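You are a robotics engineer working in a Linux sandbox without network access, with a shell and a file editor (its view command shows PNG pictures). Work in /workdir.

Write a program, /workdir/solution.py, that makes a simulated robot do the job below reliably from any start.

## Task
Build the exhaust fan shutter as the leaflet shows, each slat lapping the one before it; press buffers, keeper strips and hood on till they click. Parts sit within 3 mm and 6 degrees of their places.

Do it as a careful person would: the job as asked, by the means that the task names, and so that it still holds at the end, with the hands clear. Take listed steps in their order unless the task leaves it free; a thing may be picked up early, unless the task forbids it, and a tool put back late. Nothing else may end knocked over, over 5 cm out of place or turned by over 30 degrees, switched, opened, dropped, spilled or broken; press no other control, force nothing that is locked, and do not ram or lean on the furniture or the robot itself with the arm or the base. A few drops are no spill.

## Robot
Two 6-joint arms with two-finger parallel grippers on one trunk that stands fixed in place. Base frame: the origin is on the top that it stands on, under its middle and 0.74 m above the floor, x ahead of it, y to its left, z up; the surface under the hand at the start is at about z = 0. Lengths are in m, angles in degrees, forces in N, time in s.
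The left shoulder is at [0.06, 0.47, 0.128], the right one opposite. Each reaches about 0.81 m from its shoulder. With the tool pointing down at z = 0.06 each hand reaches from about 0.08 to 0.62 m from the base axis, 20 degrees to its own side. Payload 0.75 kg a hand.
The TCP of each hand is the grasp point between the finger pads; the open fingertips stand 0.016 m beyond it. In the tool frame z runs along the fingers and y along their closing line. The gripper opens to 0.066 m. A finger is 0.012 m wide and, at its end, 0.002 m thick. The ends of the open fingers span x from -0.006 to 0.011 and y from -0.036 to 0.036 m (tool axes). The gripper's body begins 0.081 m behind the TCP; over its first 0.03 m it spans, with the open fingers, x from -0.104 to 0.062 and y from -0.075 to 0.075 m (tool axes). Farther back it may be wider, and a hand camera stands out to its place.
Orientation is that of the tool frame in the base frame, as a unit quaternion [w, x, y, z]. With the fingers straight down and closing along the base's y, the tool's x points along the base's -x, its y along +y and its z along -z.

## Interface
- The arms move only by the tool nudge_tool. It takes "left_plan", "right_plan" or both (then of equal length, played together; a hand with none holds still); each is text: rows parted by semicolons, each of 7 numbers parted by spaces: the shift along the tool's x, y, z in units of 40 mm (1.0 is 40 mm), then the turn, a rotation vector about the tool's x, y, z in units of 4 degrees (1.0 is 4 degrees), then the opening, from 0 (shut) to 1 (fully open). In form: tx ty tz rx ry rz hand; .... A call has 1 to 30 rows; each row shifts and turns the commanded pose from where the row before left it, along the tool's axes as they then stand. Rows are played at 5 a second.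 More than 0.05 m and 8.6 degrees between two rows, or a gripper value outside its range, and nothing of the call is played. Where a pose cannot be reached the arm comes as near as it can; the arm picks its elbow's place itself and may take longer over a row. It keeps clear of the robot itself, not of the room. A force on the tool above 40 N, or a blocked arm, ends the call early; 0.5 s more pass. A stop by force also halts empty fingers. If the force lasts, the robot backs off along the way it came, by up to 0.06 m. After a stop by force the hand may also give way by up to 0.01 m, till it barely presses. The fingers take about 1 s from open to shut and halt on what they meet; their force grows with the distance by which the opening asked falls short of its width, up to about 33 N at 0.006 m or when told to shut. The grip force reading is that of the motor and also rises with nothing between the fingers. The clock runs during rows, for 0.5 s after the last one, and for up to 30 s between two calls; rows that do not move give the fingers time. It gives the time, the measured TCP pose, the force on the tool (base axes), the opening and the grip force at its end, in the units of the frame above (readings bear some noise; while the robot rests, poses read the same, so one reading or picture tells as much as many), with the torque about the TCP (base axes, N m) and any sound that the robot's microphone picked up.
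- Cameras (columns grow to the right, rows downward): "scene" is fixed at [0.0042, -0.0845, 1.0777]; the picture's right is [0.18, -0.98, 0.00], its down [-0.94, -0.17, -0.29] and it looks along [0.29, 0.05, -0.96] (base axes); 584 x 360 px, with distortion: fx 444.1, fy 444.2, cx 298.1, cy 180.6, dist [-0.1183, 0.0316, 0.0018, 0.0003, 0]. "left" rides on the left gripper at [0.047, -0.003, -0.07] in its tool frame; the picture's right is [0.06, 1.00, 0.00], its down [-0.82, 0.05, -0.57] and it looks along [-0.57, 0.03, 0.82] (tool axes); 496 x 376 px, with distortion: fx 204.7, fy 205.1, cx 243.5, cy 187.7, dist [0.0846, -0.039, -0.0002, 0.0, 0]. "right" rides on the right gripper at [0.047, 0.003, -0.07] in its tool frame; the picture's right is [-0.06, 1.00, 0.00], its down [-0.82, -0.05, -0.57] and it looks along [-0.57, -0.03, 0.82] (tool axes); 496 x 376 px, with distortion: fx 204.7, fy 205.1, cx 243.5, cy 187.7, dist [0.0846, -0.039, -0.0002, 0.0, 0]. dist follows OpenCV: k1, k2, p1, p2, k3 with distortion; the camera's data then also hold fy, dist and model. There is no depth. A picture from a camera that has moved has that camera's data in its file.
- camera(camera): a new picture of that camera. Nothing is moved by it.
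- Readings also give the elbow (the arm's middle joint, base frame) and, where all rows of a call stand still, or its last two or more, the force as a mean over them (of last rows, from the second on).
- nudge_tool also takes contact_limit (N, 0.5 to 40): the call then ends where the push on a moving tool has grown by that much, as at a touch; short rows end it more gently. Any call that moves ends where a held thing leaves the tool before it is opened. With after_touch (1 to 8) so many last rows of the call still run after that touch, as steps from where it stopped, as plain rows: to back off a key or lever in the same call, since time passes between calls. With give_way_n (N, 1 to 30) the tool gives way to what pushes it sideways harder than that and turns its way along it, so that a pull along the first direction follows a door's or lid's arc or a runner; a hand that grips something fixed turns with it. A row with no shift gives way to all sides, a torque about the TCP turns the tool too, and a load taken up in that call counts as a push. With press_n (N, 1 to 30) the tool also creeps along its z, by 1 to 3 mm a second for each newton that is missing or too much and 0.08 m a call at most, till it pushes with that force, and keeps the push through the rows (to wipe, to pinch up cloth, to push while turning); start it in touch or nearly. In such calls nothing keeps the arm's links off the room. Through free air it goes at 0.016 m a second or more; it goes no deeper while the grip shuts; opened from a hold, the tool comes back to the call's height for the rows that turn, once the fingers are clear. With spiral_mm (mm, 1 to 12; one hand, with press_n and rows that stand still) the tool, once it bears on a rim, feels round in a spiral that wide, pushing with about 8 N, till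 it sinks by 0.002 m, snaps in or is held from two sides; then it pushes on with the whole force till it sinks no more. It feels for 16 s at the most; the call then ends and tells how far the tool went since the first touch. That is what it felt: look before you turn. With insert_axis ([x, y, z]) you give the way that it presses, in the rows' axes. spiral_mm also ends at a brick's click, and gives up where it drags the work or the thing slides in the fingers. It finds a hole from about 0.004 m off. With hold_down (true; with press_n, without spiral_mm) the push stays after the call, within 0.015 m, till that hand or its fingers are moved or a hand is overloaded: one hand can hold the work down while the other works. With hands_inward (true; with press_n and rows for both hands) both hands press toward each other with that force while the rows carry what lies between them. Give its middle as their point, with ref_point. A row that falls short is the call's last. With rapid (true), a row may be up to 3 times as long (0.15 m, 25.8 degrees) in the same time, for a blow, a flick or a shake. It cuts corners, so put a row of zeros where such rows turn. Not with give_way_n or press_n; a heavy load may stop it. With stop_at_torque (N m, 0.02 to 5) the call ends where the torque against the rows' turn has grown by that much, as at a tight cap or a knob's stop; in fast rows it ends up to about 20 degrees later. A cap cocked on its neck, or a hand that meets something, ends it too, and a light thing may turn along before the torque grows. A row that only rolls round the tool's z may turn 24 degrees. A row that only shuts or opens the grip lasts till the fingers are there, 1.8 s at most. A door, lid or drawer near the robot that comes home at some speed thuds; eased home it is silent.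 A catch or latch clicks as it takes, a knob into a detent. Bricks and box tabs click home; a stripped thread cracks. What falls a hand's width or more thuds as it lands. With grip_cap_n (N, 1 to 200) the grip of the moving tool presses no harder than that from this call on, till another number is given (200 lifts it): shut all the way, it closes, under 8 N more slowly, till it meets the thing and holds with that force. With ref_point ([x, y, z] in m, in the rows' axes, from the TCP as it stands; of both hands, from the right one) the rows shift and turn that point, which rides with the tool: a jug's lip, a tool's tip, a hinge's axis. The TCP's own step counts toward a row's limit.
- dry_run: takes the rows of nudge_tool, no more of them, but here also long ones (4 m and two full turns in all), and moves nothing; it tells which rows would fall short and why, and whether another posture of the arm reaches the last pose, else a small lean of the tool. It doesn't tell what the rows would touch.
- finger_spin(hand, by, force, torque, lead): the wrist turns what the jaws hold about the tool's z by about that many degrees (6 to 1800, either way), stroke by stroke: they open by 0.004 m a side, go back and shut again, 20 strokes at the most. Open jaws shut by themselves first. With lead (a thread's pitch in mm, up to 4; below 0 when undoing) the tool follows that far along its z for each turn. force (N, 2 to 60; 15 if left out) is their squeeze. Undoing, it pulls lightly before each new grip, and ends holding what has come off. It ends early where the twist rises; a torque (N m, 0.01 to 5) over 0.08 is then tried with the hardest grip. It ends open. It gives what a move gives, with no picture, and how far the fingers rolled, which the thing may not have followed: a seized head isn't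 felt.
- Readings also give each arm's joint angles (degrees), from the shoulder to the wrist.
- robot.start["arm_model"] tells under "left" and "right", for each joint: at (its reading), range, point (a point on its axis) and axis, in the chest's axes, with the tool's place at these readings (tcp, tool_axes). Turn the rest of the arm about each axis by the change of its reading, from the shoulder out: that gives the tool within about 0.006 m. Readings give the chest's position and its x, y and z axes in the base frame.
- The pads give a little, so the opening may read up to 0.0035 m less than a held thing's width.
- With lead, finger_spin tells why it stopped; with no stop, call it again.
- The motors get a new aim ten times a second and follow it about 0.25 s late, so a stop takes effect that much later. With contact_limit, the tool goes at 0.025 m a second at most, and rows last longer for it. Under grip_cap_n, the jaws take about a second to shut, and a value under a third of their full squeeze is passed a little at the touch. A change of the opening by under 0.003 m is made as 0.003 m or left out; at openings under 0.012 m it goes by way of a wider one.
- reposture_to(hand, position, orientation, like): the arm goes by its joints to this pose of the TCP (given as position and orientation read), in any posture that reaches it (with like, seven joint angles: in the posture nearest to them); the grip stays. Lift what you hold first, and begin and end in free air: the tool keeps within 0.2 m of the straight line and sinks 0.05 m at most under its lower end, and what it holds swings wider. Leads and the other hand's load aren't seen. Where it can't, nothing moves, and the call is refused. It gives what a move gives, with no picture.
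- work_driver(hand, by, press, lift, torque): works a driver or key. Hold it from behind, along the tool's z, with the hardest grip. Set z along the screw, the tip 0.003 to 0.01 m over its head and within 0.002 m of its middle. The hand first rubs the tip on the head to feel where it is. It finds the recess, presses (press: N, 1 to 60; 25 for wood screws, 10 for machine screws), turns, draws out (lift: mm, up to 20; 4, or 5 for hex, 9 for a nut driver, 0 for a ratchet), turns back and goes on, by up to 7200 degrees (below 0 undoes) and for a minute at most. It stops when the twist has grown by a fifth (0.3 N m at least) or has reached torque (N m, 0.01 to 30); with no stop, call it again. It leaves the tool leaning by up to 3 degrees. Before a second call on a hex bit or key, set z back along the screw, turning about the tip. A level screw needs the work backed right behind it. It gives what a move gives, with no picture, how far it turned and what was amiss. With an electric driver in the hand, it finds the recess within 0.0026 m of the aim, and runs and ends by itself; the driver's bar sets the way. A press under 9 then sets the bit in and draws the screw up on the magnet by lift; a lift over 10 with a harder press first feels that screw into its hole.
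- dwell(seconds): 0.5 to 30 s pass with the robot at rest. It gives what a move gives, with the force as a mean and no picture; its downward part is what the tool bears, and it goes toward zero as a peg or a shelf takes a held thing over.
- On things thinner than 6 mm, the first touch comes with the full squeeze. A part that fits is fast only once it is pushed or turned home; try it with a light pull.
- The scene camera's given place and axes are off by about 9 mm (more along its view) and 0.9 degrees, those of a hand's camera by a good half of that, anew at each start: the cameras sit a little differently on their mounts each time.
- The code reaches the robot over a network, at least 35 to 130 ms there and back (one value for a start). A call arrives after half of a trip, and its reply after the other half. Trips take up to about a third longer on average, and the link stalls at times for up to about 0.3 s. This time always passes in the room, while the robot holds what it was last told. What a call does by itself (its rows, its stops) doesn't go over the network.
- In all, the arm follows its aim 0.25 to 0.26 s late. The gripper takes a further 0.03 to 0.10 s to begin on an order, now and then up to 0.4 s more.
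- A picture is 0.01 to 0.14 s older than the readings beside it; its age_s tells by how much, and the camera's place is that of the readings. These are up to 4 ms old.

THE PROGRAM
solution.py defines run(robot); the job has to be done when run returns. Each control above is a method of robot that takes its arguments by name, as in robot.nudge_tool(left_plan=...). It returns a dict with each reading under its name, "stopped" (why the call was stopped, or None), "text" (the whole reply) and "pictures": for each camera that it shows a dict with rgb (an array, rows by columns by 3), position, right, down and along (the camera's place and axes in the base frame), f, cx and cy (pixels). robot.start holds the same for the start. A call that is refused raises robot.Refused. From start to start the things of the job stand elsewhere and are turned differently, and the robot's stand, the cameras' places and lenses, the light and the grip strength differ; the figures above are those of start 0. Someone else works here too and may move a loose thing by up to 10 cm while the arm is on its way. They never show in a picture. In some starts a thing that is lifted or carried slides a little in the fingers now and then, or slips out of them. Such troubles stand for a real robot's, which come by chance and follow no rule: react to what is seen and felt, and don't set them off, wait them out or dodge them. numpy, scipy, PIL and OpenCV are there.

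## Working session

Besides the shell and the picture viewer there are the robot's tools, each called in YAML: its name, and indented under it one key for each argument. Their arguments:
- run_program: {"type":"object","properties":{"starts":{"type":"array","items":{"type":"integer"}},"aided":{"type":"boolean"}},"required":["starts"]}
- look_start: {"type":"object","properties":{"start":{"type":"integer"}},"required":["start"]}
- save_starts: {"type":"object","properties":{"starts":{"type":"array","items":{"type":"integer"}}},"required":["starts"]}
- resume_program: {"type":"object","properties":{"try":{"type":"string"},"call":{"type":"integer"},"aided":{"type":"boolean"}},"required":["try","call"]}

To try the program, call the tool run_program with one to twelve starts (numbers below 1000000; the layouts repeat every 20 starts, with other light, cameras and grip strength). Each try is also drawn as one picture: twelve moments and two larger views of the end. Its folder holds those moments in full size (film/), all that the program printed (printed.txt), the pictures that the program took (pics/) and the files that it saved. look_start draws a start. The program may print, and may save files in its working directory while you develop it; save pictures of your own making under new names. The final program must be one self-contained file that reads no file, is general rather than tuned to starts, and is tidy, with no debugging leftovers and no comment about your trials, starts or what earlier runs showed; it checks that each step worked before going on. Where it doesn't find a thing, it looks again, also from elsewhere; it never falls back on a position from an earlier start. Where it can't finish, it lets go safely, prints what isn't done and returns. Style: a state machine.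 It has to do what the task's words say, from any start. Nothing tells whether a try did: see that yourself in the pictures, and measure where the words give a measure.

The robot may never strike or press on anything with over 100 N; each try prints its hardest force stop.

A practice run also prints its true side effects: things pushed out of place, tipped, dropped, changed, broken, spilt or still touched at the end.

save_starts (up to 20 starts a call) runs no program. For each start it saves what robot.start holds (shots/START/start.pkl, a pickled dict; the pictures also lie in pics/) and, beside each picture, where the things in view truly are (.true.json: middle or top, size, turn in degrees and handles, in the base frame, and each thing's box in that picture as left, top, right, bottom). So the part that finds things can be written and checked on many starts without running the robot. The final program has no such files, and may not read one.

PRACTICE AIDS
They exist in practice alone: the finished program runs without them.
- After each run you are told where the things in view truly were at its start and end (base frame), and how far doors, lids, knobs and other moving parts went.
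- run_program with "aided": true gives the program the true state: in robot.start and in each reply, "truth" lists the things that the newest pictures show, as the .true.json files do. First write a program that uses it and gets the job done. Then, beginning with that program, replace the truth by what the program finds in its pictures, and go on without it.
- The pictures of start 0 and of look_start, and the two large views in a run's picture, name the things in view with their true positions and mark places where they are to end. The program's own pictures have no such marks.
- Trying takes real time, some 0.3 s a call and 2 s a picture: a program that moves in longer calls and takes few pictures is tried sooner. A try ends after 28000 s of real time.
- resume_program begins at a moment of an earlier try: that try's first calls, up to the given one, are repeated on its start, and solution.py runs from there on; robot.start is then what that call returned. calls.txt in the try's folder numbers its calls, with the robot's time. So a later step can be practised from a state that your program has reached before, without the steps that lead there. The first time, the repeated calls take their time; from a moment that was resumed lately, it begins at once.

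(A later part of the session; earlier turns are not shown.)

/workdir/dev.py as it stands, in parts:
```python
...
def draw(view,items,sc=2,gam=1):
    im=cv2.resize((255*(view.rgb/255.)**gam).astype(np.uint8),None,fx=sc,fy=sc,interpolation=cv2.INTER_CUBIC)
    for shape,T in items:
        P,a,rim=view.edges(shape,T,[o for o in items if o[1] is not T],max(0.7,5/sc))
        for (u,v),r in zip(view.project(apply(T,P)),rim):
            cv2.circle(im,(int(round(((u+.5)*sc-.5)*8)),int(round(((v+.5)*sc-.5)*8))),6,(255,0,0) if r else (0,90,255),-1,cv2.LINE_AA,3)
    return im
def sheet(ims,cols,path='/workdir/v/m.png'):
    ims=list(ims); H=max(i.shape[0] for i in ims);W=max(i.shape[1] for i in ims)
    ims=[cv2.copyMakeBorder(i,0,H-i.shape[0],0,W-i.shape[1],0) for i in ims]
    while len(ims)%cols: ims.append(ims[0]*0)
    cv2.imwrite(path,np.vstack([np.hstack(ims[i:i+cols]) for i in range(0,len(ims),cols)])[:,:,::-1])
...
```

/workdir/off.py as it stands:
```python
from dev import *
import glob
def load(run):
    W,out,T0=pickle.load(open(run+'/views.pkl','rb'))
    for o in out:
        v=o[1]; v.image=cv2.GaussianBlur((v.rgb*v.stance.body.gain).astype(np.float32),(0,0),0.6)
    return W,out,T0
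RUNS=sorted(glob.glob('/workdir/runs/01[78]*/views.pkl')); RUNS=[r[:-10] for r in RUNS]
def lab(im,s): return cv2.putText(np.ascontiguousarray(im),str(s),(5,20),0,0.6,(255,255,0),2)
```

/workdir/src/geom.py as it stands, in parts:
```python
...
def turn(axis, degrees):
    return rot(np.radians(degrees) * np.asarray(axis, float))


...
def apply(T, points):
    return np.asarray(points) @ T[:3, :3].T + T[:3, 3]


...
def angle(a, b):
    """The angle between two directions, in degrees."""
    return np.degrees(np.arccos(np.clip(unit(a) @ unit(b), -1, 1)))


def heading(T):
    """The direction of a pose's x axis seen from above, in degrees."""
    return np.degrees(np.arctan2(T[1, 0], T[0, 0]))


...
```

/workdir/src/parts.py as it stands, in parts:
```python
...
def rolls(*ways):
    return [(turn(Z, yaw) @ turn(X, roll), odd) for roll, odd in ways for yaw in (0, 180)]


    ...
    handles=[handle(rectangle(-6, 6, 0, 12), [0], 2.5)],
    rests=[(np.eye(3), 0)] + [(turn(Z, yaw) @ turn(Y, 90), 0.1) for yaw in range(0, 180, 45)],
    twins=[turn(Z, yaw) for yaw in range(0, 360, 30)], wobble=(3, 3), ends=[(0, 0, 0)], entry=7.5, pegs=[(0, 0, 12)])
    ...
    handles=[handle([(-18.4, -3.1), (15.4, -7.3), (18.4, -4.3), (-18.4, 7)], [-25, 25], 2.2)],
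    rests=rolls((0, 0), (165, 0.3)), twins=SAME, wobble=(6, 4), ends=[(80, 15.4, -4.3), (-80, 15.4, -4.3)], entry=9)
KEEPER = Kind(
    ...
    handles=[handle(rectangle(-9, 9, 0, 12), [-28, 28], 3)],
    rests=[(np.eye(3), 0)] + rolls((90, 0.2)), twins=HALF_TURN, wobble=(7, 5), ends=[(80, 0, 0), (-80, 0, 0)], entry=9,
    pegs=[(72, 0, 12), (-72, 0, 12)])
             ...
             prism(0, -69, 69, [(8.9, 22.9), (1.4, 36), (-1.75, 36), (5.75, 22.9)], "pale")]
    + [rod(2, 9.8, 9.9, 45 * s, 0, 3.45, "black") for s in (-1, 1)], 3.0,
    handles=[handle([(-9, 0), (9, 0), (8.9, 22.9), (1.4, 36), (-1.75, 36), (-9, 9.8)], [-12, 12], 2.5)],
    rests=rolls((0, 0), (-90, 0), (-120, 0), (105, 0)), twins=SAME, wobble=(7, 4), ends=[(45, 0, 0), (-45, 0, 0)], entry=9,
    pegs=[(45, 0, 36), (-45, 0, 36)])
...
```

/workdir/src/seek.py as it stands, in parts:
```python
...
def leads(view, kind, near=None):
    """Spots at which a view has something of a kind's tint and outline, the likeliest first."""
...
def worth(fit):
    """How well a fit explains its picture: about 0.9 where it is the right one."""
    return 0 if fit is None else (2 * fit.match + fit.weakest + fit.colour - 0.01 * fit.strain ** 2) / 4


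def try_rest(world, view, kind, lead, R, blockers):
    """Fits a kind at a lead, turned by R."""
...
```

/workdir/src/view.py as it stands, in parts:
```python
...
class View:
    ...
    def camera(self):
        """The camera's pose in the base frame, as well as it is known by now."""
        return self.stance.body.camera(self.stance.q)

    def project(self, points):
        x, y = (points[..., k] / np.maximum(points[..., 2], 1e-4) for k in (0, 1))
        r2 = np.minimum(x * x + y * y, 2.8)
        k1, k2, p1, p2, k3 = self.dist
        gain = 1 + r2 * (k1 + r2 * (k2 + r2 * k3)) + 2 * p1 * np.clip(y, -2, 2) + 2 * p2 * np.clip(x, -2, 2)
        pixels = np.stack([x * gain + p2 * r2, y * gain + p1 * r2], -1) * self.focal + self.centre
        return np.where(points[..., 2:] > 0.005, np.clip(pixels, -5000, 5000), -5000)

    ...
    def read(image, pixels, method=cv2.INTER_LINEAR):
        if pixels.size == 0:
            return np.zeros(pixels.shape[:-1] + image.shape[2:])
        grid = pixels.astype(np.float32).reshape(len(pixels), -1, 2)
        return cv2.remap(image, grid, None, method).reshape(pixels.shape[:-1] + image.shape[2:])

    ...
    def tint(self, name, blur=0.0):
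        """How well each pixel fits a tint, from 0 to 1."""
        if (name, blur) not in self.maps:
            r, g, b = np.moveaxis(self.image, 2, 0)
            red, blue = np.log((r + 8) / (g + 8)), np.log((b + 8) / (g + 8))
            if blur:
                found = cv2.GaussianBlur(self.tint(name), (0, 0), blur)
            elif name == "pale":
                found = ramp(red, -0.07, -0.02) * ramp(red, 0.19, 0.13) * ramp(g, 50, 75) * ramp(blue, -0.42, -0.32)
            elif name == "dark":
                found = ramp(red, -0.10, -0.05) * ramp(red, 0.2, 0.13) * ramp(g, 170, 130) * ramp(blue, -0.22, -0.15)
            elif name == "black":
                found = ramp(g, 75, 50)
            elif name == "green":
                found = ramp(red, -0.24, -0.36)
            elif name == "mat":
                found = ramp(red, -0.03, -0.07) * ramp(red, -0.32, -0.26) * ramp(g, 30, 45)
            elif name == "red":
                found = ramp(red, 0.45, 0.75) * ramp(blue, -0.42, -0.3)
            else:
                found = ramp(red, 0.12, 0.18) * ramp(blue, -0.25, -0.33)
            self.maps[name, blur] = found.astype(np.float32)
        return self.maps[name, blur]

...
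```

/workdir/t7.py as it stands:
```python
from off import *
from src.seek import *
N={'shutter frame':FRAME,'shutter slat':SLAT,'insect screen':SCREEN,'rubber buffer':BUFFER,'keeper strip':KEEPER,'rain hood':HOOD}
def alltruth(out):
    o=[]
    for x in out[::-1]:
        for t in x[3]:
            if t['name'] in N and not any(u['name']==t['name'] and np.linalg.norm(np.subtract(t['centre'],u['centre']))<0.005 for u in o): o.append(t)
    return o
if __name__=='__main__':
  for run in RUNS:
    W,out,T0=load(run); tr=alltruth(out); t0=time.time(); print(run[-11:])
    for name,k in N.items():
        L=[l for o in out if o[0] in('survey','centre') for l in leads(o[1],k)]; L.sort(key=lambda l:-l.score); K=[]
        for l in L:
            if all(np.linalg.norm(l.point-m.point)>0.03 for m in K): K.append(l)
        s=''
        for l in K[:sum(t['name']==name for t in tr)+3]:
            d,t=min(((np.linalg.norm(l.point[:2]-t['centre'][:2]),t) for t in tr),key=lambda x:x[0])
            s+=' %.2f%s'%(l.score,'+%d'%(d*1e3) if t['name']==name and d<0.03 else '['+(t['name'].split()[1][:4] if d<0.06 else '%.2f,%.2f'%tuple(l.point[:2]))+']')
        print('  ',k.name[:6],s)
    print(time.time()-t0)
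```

```bash
cd /workdir && sed -i 's/found = ramp(red, 0.45, 0.75) \* ramp(blue, -0.42, -0.3)/found = ramp(red, 0.5, 0.8) * ramp(blue, -0.36, -0.22)/' src/view.py && cat > t8.py <<'E'
from t7 import *
name=sys.argv[1]; k=N[name]; ims=[]
for run in RUNS:
    W,out,T0=load(run); t0=time.time(); n=0
    for tag,v,t,tr in out:
        if tag!=name and not (tag in('frame','centre') and k is FRAME): continue
        if k is FRAME: t=[u for u in tr if u['name']==name]; t=t[0] if t else None
        if t is None: continue
        c=np.array(t['centre']); L=leads(v,k,c)
        if not L: print('no lead'); continue
        l=min(L,key=lambda l:np.linalg.norm(l.point-c)-0.1*l.score)
        fs=[try_rest(W,v,k,l,turn(Z,l.yaw)@R,()) for R,odd in k.rests]; ws=[worth(f) for f in fs]; b=int(np.argmax(ws)); f=fs[b]; T=v.camera@f.T
        d=(apply(T,k.middle)-c)*1e3; n+=1
        print(run[-3:].strip('rt'),'l%.2f'%l.score,'y%d'%l.yaw,' '.join(('*%2d' if i==b else ' %2d')%(w*100) for i,w in enumerate(ws)),'| m%.2f w%.2f c%.2f'%(f.match,f.weakest,f.colour),'d',d,'tilt %d/%d'%(angle(T[:3,2],Z),t['tilt']),'yaw %d/%d'%(heading(T),t['yaw']))
        im=draw(v,[(k.shape,T) for T in [f.T]],8 if k is BUFFER else 2); u=v.project(apply(f.T,k.middle))
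        ims.append(lab(cv2.getRectSubPix(im,(280,280),tuple((u*8).astype(float))) if k is BUFFER else cv2.resize(cv2.getRectSubPix(im,(440,440),tuple((u*2).astype(float))),(320,320),interpolation=cv2.INTER_AREA),run[-2:]))
print((time.time()-t0)/n)
sheet(ims[:36],9 if k is BUFFER else 6)
E
python3 t8.py 'rain hood'
```

```text
0 l0.62 y102  60  47  61  58  58  56  63 *99 | m0.99 w0.99 c1.00 d [ 3.1 -2.   0.9] tilt 103/105 yaw -79/-78
0 l0.70 y102  37  32  44  47  57  53  64 *95 | m0.96 w0.90 c1.00 d [ 3.1 -1.7  0.8] tilt 103/105 yaw -79/-78
0 l0.68 y96  38  49  61  50  62  51  60 *89 | m0.94 w0.80 c0.91 d [ 3.  -2.4  0.1] tilt 104/105 yaw -79/-78
3 l0.77 y0  47  47  58  53  68  51  61 *86 | m0.89 w0.73 c1.00 d [6.  7.5 0.2] tilt 110/112 yaw 178/178
3 l0.81 y0  45  64  82  42  84  45  58 *95 | m0.96 w0.95 c0.99 d [5.2 7.7 0.4] tilt 111/112 yaw 178/178
3 l0.73 y0  45  40  54  48  68  57  62 *96 | m0.97 w0.92 c1.00 d [5.8 8.1 0.6] tilt 111/112 yaw 178/178
10 l0.78 y90  63  55  49  50  52  84 *90  70 | m0.95 w0.83 c1.00 d [-2.5  2.1  1.8] tilt 125/125 yaw 92/93
10 l0.78 y90  37  42  55  57  59 *69  53  67 | m0.69 w0.47 c0.97 d [-2.8 -0.2  2.7] tilt 125/125 yaw -87/93
10 l0.74 y90  48  68  56  51  55  68 *76  61 | m0.76 w0.66 c0.89 d [-3.4  1.5  3.3] tilt 112/125 yaw 92/93
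11 l0.62 y78  70  67  50  68  57  81 *96  63 | m0.98 w0.95 c0.99 d [ 5.   5.1 -1.3] tilt 104/105 yaw 74/74
11 l0.75 y78  55  70  61  67  65  66 *94  63 | m0.95 w0.90 c1.00 d [4.8 4.8 0.2] tilt 101/105 yaw 74/74
11 l0.71 y78  42  55  68  62  62  67 *97  67 | m0.98 w0.97 c1.00 d [ 5.9  4.9 -0.6] tilt 103/105 yaw 74/74
12 l0.70 y144  49  52  65  65  68  56  74 *86 | m0.90 w0.81 c1.00 d [ 2.9  0.6 -2. ] tilt 84/82 yaw -35/-35
12 l0.67 y144  40  36  53  58  54  54  69 *94 | m0.99 w0.98 c1.00 d [ 1.4 -1.3 -1.3] tilt 82/82 yaw -34/-35
12 l0.66 y144  50  37  60  55  49  51  88 *94 | m0.98 w0.95 c1.00 d [ 2.4 -0.8 -1.8] tilt 82/82 yaw -35/-35
14 l0.85 y90  64 *91  52  65  59  72  64  63 | m0.94 w0.85 c0.93 d [-0.7  0.   0.3] tilt 1/0 yaw -90/-90
14 l0.74 y90  61 *87  34  38  32  33  36  34 | m0.91 w0.69 c1.00 d [-1.6 -0.4 -0.4] tilt 1/0 yaw -90/-90
14 l0.76 y90  53 *97  36  33  49  44  44  36 | m0.98 w0.97 c0.99 d [-0.8 -0.3  0.5] tilt 0/0 yaw -90/-90
18 l0.71 y0  43  42  58  59  48  58 *87  71 | m0.92 w0.84 c0.98 d [-0.4 -3.2 -0.2] tilt 83/82 yaw 2/3
18 l0.56 y174  56  53  52  69  56  49  64 *86 | m0.91 w0.85 c0.97 d [-1.  -3.1 -0.6] tilt 84/82 yaw 1/3
18 l0.58 y6  47  41  61  61  57  58 *94  88 | m0.99 w0.98 c1.00 d [-1.  -4.1 -1.2] tilt 82/82 yaw 2/3
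19 l0.86 y90  70 *92  48  56  42  74  59  58 | m0.94 w0.87 c0.95 d [-5.  -7.2 -0.1] tilt 0/0 yaw -90/-90
19 l0.72 y90  53 *94  30  26  45  27  26  35 | m0.96 w0.92 c1.00 d [-5.  -2.1 -3.6] tilt 2/0 yaw -90/-90
19 l0.83 y90  51 *97  40  35  41  45  46  40 | m0.98 w0.95 c1.00 d [-5.4 -7.1 -0.3] tilt 0/0 yaw -90/-90
4 l0.84 y90  66 *91  48  59  41  74  60  59 | m0.92 w0.83 c0.98 d [-3.9 -3.1 -0.4] tilt 1/0 yaw -92/-93
4 l0.70 y90  52 *93  29  27  24  26  30  34 | m0.94 w0.88 c1.00 d [-3.2  0.4  0. ] tilt 3/0 yaw -92/-93
4 l0.76 y90  52 *97  41  30  39  44  44  36 | m0.98 w0.97 c1.00 d [-4.3 -1.8 -0.2] tilt 1/0 yaw -92/-93
0.8458491166432699
```

View /workdir/v/m.png

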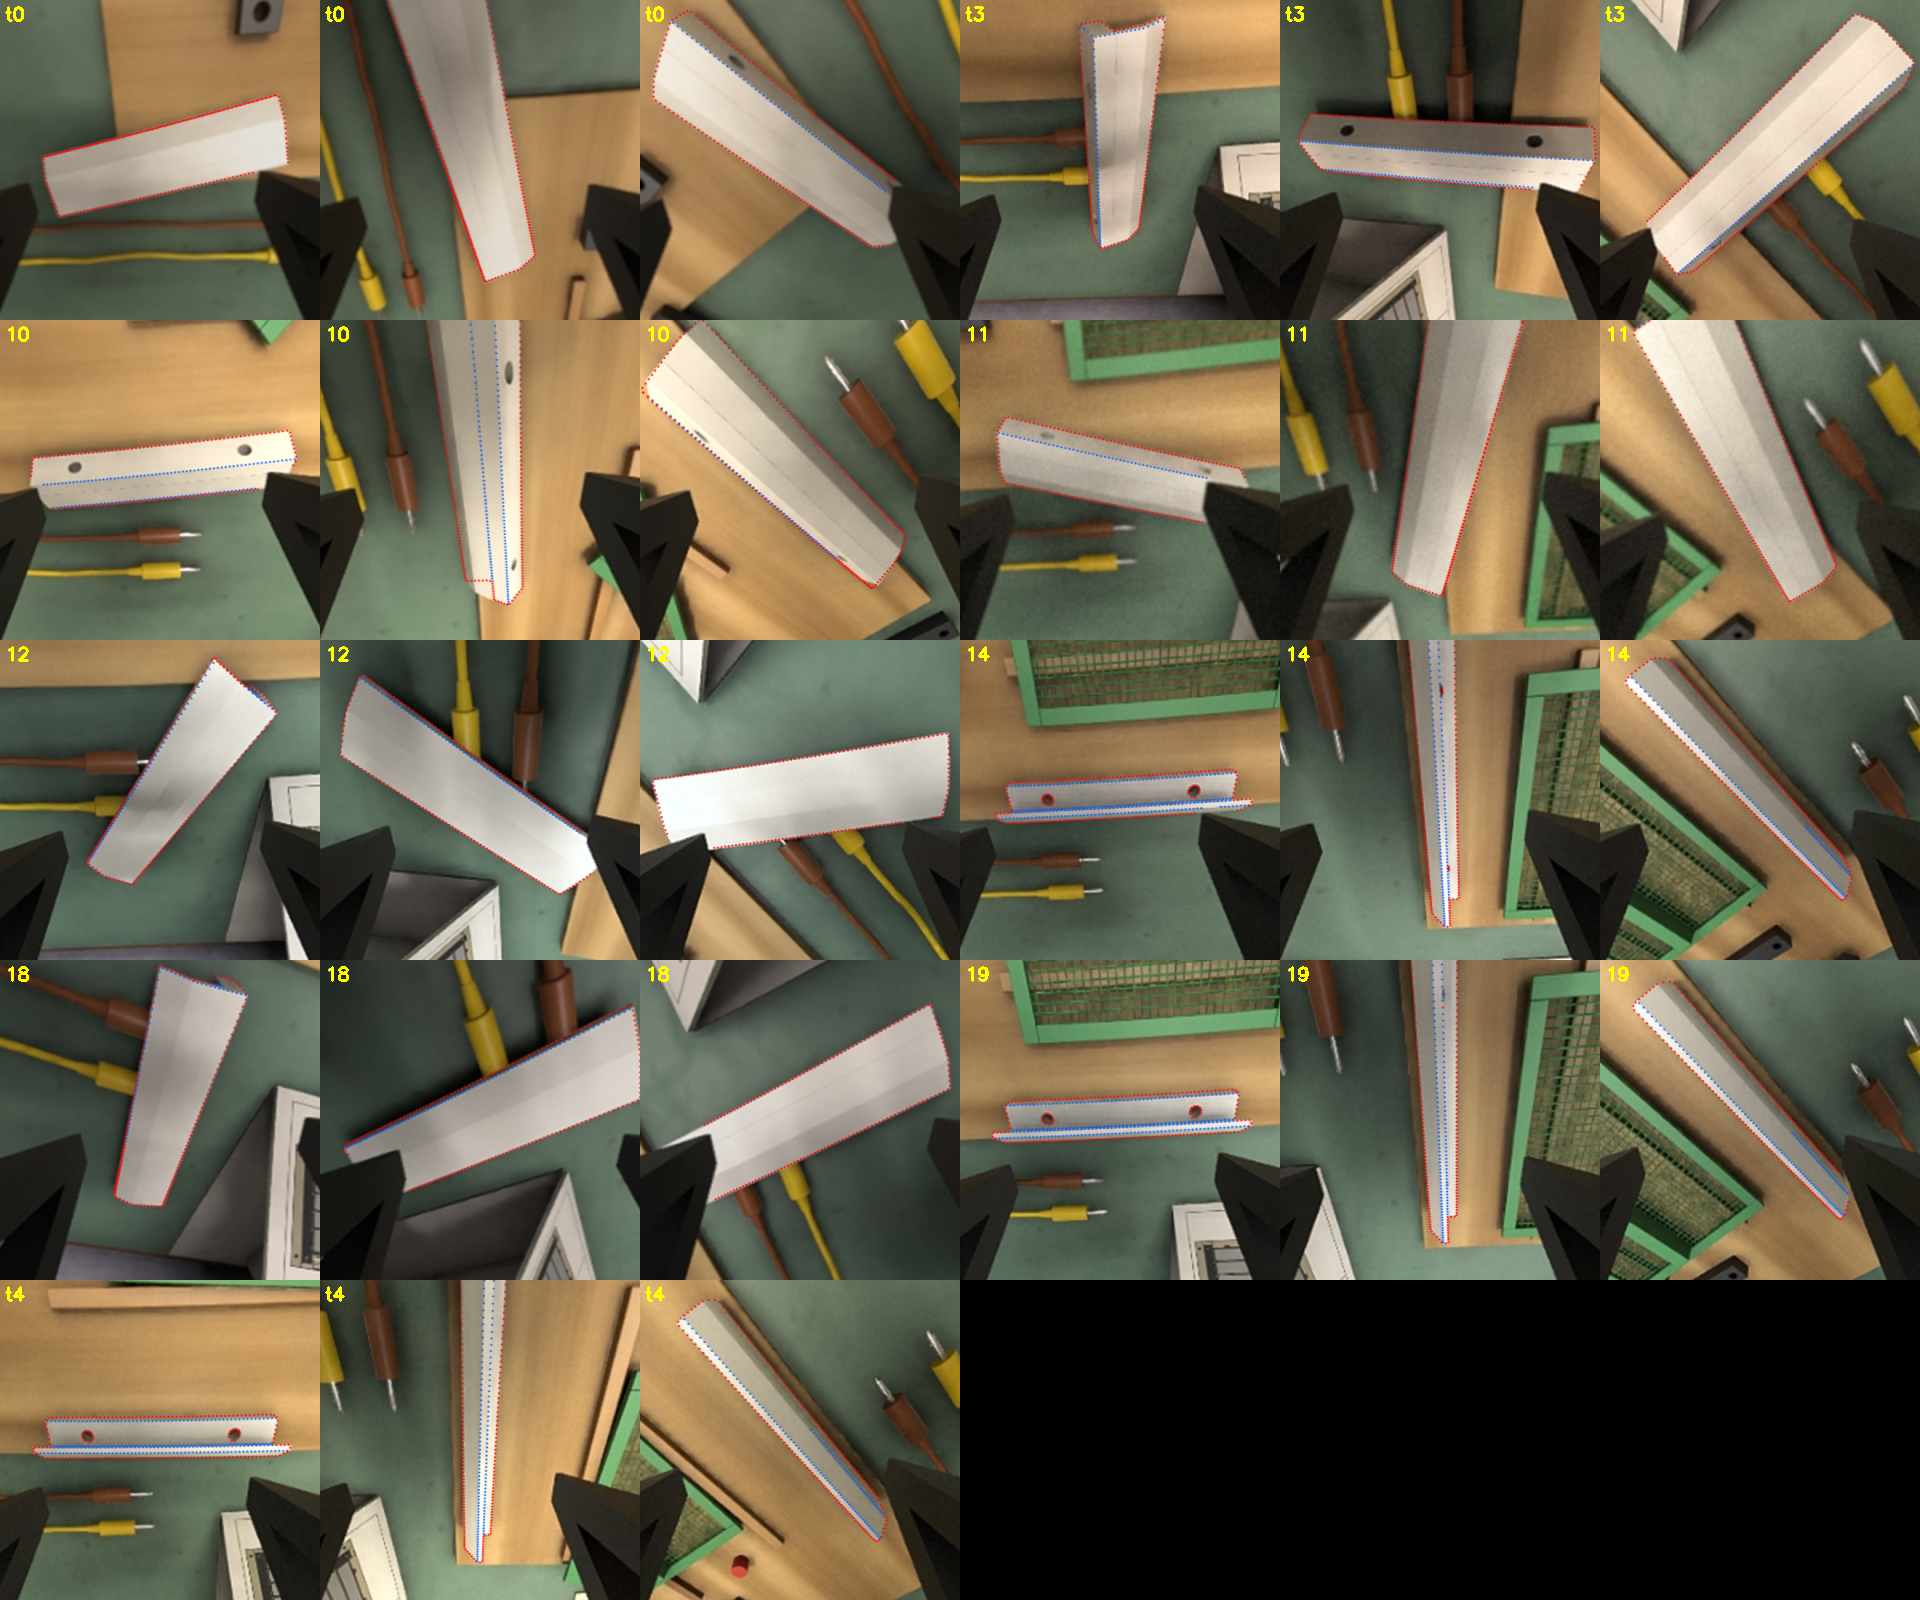

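```bash
cd /workdir && python3 - <<'E'
s=open('src/parts.py').read()
s=s.replace('+ [rod(2, 9.8, 9.9, 45 * s, 0, 3.45, "black") for s in (-1, 1)], 3.0,','+ [rod(2, z, z + 0.1, 45 * s, 0, 3.45, "black") for s in (-1, 1) for z in (-0.1, 9.8)], 3.0,')
s=s.replace("rolls((0, 0), (-90, 0), (-120, 0), (105, 0))","rolls((0, 0), (90, 0), (116, 0), (-102, 0.05))").replace("wobble=(7, 4), ends=[(45","wobble=(8, 4), ends=[(45")
s=s.replace("(165, 0.3)","(165, 0.08)").replace("rolls((90, 0.2))","rolls((90, 0.05))").replace("turn(Y, 90), 0.1)","turn(Y, 90), 0.02)")
open('src/parts.py','w').write(s)
E
python3 t8.py 'rubber buffer' | cut -c1-110
```

```text
0 l0.66 y0 *75  55  59  59  58 | m0.88 w0.84 c0.72 d [ 9.1 -0.8 -9.1] tilt 17/0 yaw -2/-167
0 l0.72 y0 *79  54  55  51  56 | m0.92 w0.88 c0.77 d [ 3.2  2.8 -6.1] tilt 15/0 yaw 5/-167
0 l0.77 y0 *85  57  56  59  60 | m0.94 w0.91 c0.87 d [ 0.4 -4.  -4.9] tilt 14/0 yaw -8/-167
0 l0.78 y0 *94  75  70  74  67 | m0.97 w0.96 c0.88 d [ 5.  -2.2 -3.5] tilt 1/0 yaw -3/-96
0 l0.76 y0 *90  67  61  68  61 | m0.97 w0.95 c0.75 d [ 3.2 -1.  -2.5] tilt 0/0 yaw -8/-96
0 l0.79 y0 *92  61  68  65  67 | m0.97 w0.96 c0.81 d [ 2.7 -3.7 -1.9] tilt 0/0 yaw 3/-96
3 l0.72 y0 *83  61  62  65  65 | m0.95 w0.94 c0.81 d [ 8.8  1.9 -9.2] tilt 16/0 yaw -8/150
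3 l0.75 y0 *82  61  60  56  59 | m0.94 w0.93 c0.84 d [ 3.7  6.7 -6.6] tilt 17/0 yaw -2/150
3 l0.75 y0 *85  56  56  59  61 | m0.96 w0.95 c0.85 d [ 0.3  0.5 -6.2] tilt 16/0 yaw -2/150
3 l0.72 y0 *82  65  58  67  64 | m0.95 w0.94 c0.84 d [ 12.8   5.1 -10.4] tilt 18/0 yaw 0/-80
3 l0.78 y0 *78  61  57  64  62 | m0.84 w0.78 c0.70 d [ 7.7  7.3 -5.6] tilt 6/0 yaw 4/-80
3 l0.79 y0 *89  58  58  62  63 | m0.97 w0.96 c0.90 d [ 4.4  3.6 -5.6] tilt 14/0 yaw -3/-80
10 l0.83 y0  85  91  88 *93  89 | m0.96 w0.94 c0.90 d [-0.6  2.5  0.1] tilt 90/90 yaw -107/99
10 l0.78 y0  66 *93  91  69  88 | m0.98 w0.96 c0.85 d [-2.7  1.6  1.9] tilt 89/90 yaw 30/99
10 l0.80 y0  74 *89  86  85  82 | m0.96 w0.95 c0.74 d [-2.6  1.4  0.6] tilt 90/90 yaw -122/99
10 l0.76 y0 *92  72  65  73  67 | m0.98 w0.97 c0.79 d [-1.6  2.4  1.4] tilt 1/0 yaw 1/143
10 l0.78 y0 *92  69  68  67  67 | m0.97 w0.96 c0.81 d [-2.4  1.9  0. ] tilt 0/0 yaw -2/143
11 l0.71 y0 *80  62  60  66  61 | m0.92 w0.89 c0.82 d [ 8.5  1.4 -9.7] tilt 17/0 yaw 0/-90
11 l0.72 y0 *79  60  58  51  61 | m0.91 w0.88 c0.80 d [ 3.4  4.9 -8.1] tilt 17/0 yaw -1/-90
11 l0.75 y0 *84  56  58  63  65 | m0.94 w0.92 c0.88 d [ 1.2 -2.  -7.6] tilt 15/0 yaw 1/-90
11 l0.75 y0 *89  65  63  65  65 | m0.95 w0.91 c0.79 d [ 9.2 -0.6 -3.5] tilt 1/0 yaw 2/83
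12 l0.79 y0 *87  72  67  70  69 | m0.95 w0.94 c0.66 d [ 2.  -0.4 -3.4] tilt 0/0 yaw -3/174
12 l0.81 y0 *81  64  63  68  67 | m0.89 w0.82 c0.69 d [ 1.2 -0.1 -3.4] tilt 1/0 yaw 0/174
12 l0.79 y0 *88  66  70  66  70 | m0.95 w0.95 c0.71 d [ 1.  -1.6 -4.3] tilt 0/0 yaw 0/174
12 l0.79 y0 *87  71  67  70  68 | m0.96 w0.95 c0.65 d [ 1.7 -0.9 -2.9] tilt 0/0 yaw 0/41
12 l0.81 y0 *87  67  65  69  62 | m0.95 w0.94 c0.67 d [ 0.9 -0.6 -3.3] tilt 0/0 yaw -1/41
12 l0.80 y0 *89  63  66  69  68 | m0.96 w0.94 c0.70 d [ 1.4 -1.7 -4.2] tilt 0/0 yaw -1/41
14 l0.81 y0  80  86  86 *96  91 | m0.99 w0.99 c0.93 d [-0.2 -0.5 -1.8] tilt 87/88 yaw 77/176
14 l0.83 y0  73 *86  78  82  79 | m0.90 w0.84 c0.89 d [-1.1  2.8 -6.6] tilt 92/88 yaw -161/176
14 l0.78 y0  74  81  88 *90  72 | m0.94 w0.92 c0.85 d [-1.1 -1.6 -1.4] tilt 90/88 yaw -139/176
14 l0.78 y0 *93  78  67  77  68 | m0.98 w0.98 c0.84 d [-0.7  0.3 -4.9] tilt 0/0 yaw 4/104
18 l0.80 y0 *94  75  69  77  67 | m0.97 w0.96 c0.91 d [ 0.1  1.3 -2.1] tilt 0/0 yaw -7/158
18 l0.79 y0 *92  68  62  70  63 | m0.98 w0.97 c0.80 d [-1.   2.6 -1.8] tilt 0/0 yaw 3/158
18 l0.79 y0 *94  64  67  65  68 | m0.98 w0.98 c0.87 d [-2.1  0.8 -1.5] tilt 0/0 yaw -2/158
18 l0.76 y0 *89  66  67  70  67 | m0.98 w0.97 c0.92 d [ 3.4  0.6 -6.5] tilt 16/0 yaw 0/58
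18 l0.79 y0 *88  64  63  59  60 | m0.97 w0.95 c0.94 d [-1.6  4.7 -4.9] tilt 15/0 yaw 2/58
18 l0.80 y0 *88  62  60  60  67 | m0.96 w0.95 c0.94 d [-4.9 -1.5 -5.1] tilt 15/0 yaw -1/58
19 l0.78 y0 *86  69  68  72  71 | m0.95 w0.93 c0.65 d [-4.  -1.3 -2.5] tilt 0/0 yaw -1/158
19 l0.81 y0 *84  62  64  64  61 | m0.92 w0.89 c0.66 d [-4.8 -0.4 -1.7] tilt 0/0 yaw 4/158
19 l0.79 y0 *82  63  62  64  67 | m0.88 w0.82 c0.77 d [-7.3 -1.7 -4. ] tilt 6/0 yaw 0/158
19 l0.76 y0 *89  67  66  68  65 | m0.97 w0.96 c0.89 d [-1.6 -1.7 -6.1] tilt 14/0 yaw -2/-90
19 l0.81 y0 *86  68  67  67  65 | m0.95 w0.94 c0.94 d [-5.7  3.  -7. ] tilt 16/0 yaw -5/-90
19 l0.77 y0 *84  59  57  63  65 | m0.95 w0.94 c0.89 d [-10.2  -3.7  -7.6] tilt 18/0 yaw -4/-90
4 l0.84 y0  86  91  56 *91  85 | m0.93 w0.92 c0.92 d [ 0.9  0.6 -4.2] tilt 92/88 yaw -102/-89
4 l0.80 y0  72 *95  90  84  89 | m0.98 w0.98 c0.89 d [-1.5  1.3 -0.9] tilt 91/88 yaw 146/-89
4 l0.81 y0  62 *80  75  74  62 | m0.88 w0.83 c0.67 d [-5.3  0.4 -3.7] tilt 95/88 yaw 167/-89
4 l0.72 y0 *86  63  64  66  64 | m0.96 w0.96 c0.86 d [-0.5 -2.8 -7.9] tilt 15/0 yaw -2/170
4 l0.74 y0 *77  63  57  54  57 | m0.92 w0.90 c0.81 d [-11.6  14.3  -9.6] tilt 20/0 yaw 1/170
4 l0.77 y0 *69  54  61  54  56 | m0.78 w0.70 c0.59 d [-40.6  54.5  -7.6] tilt 6/0 yaw 3/170
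0.2709208329518636
```

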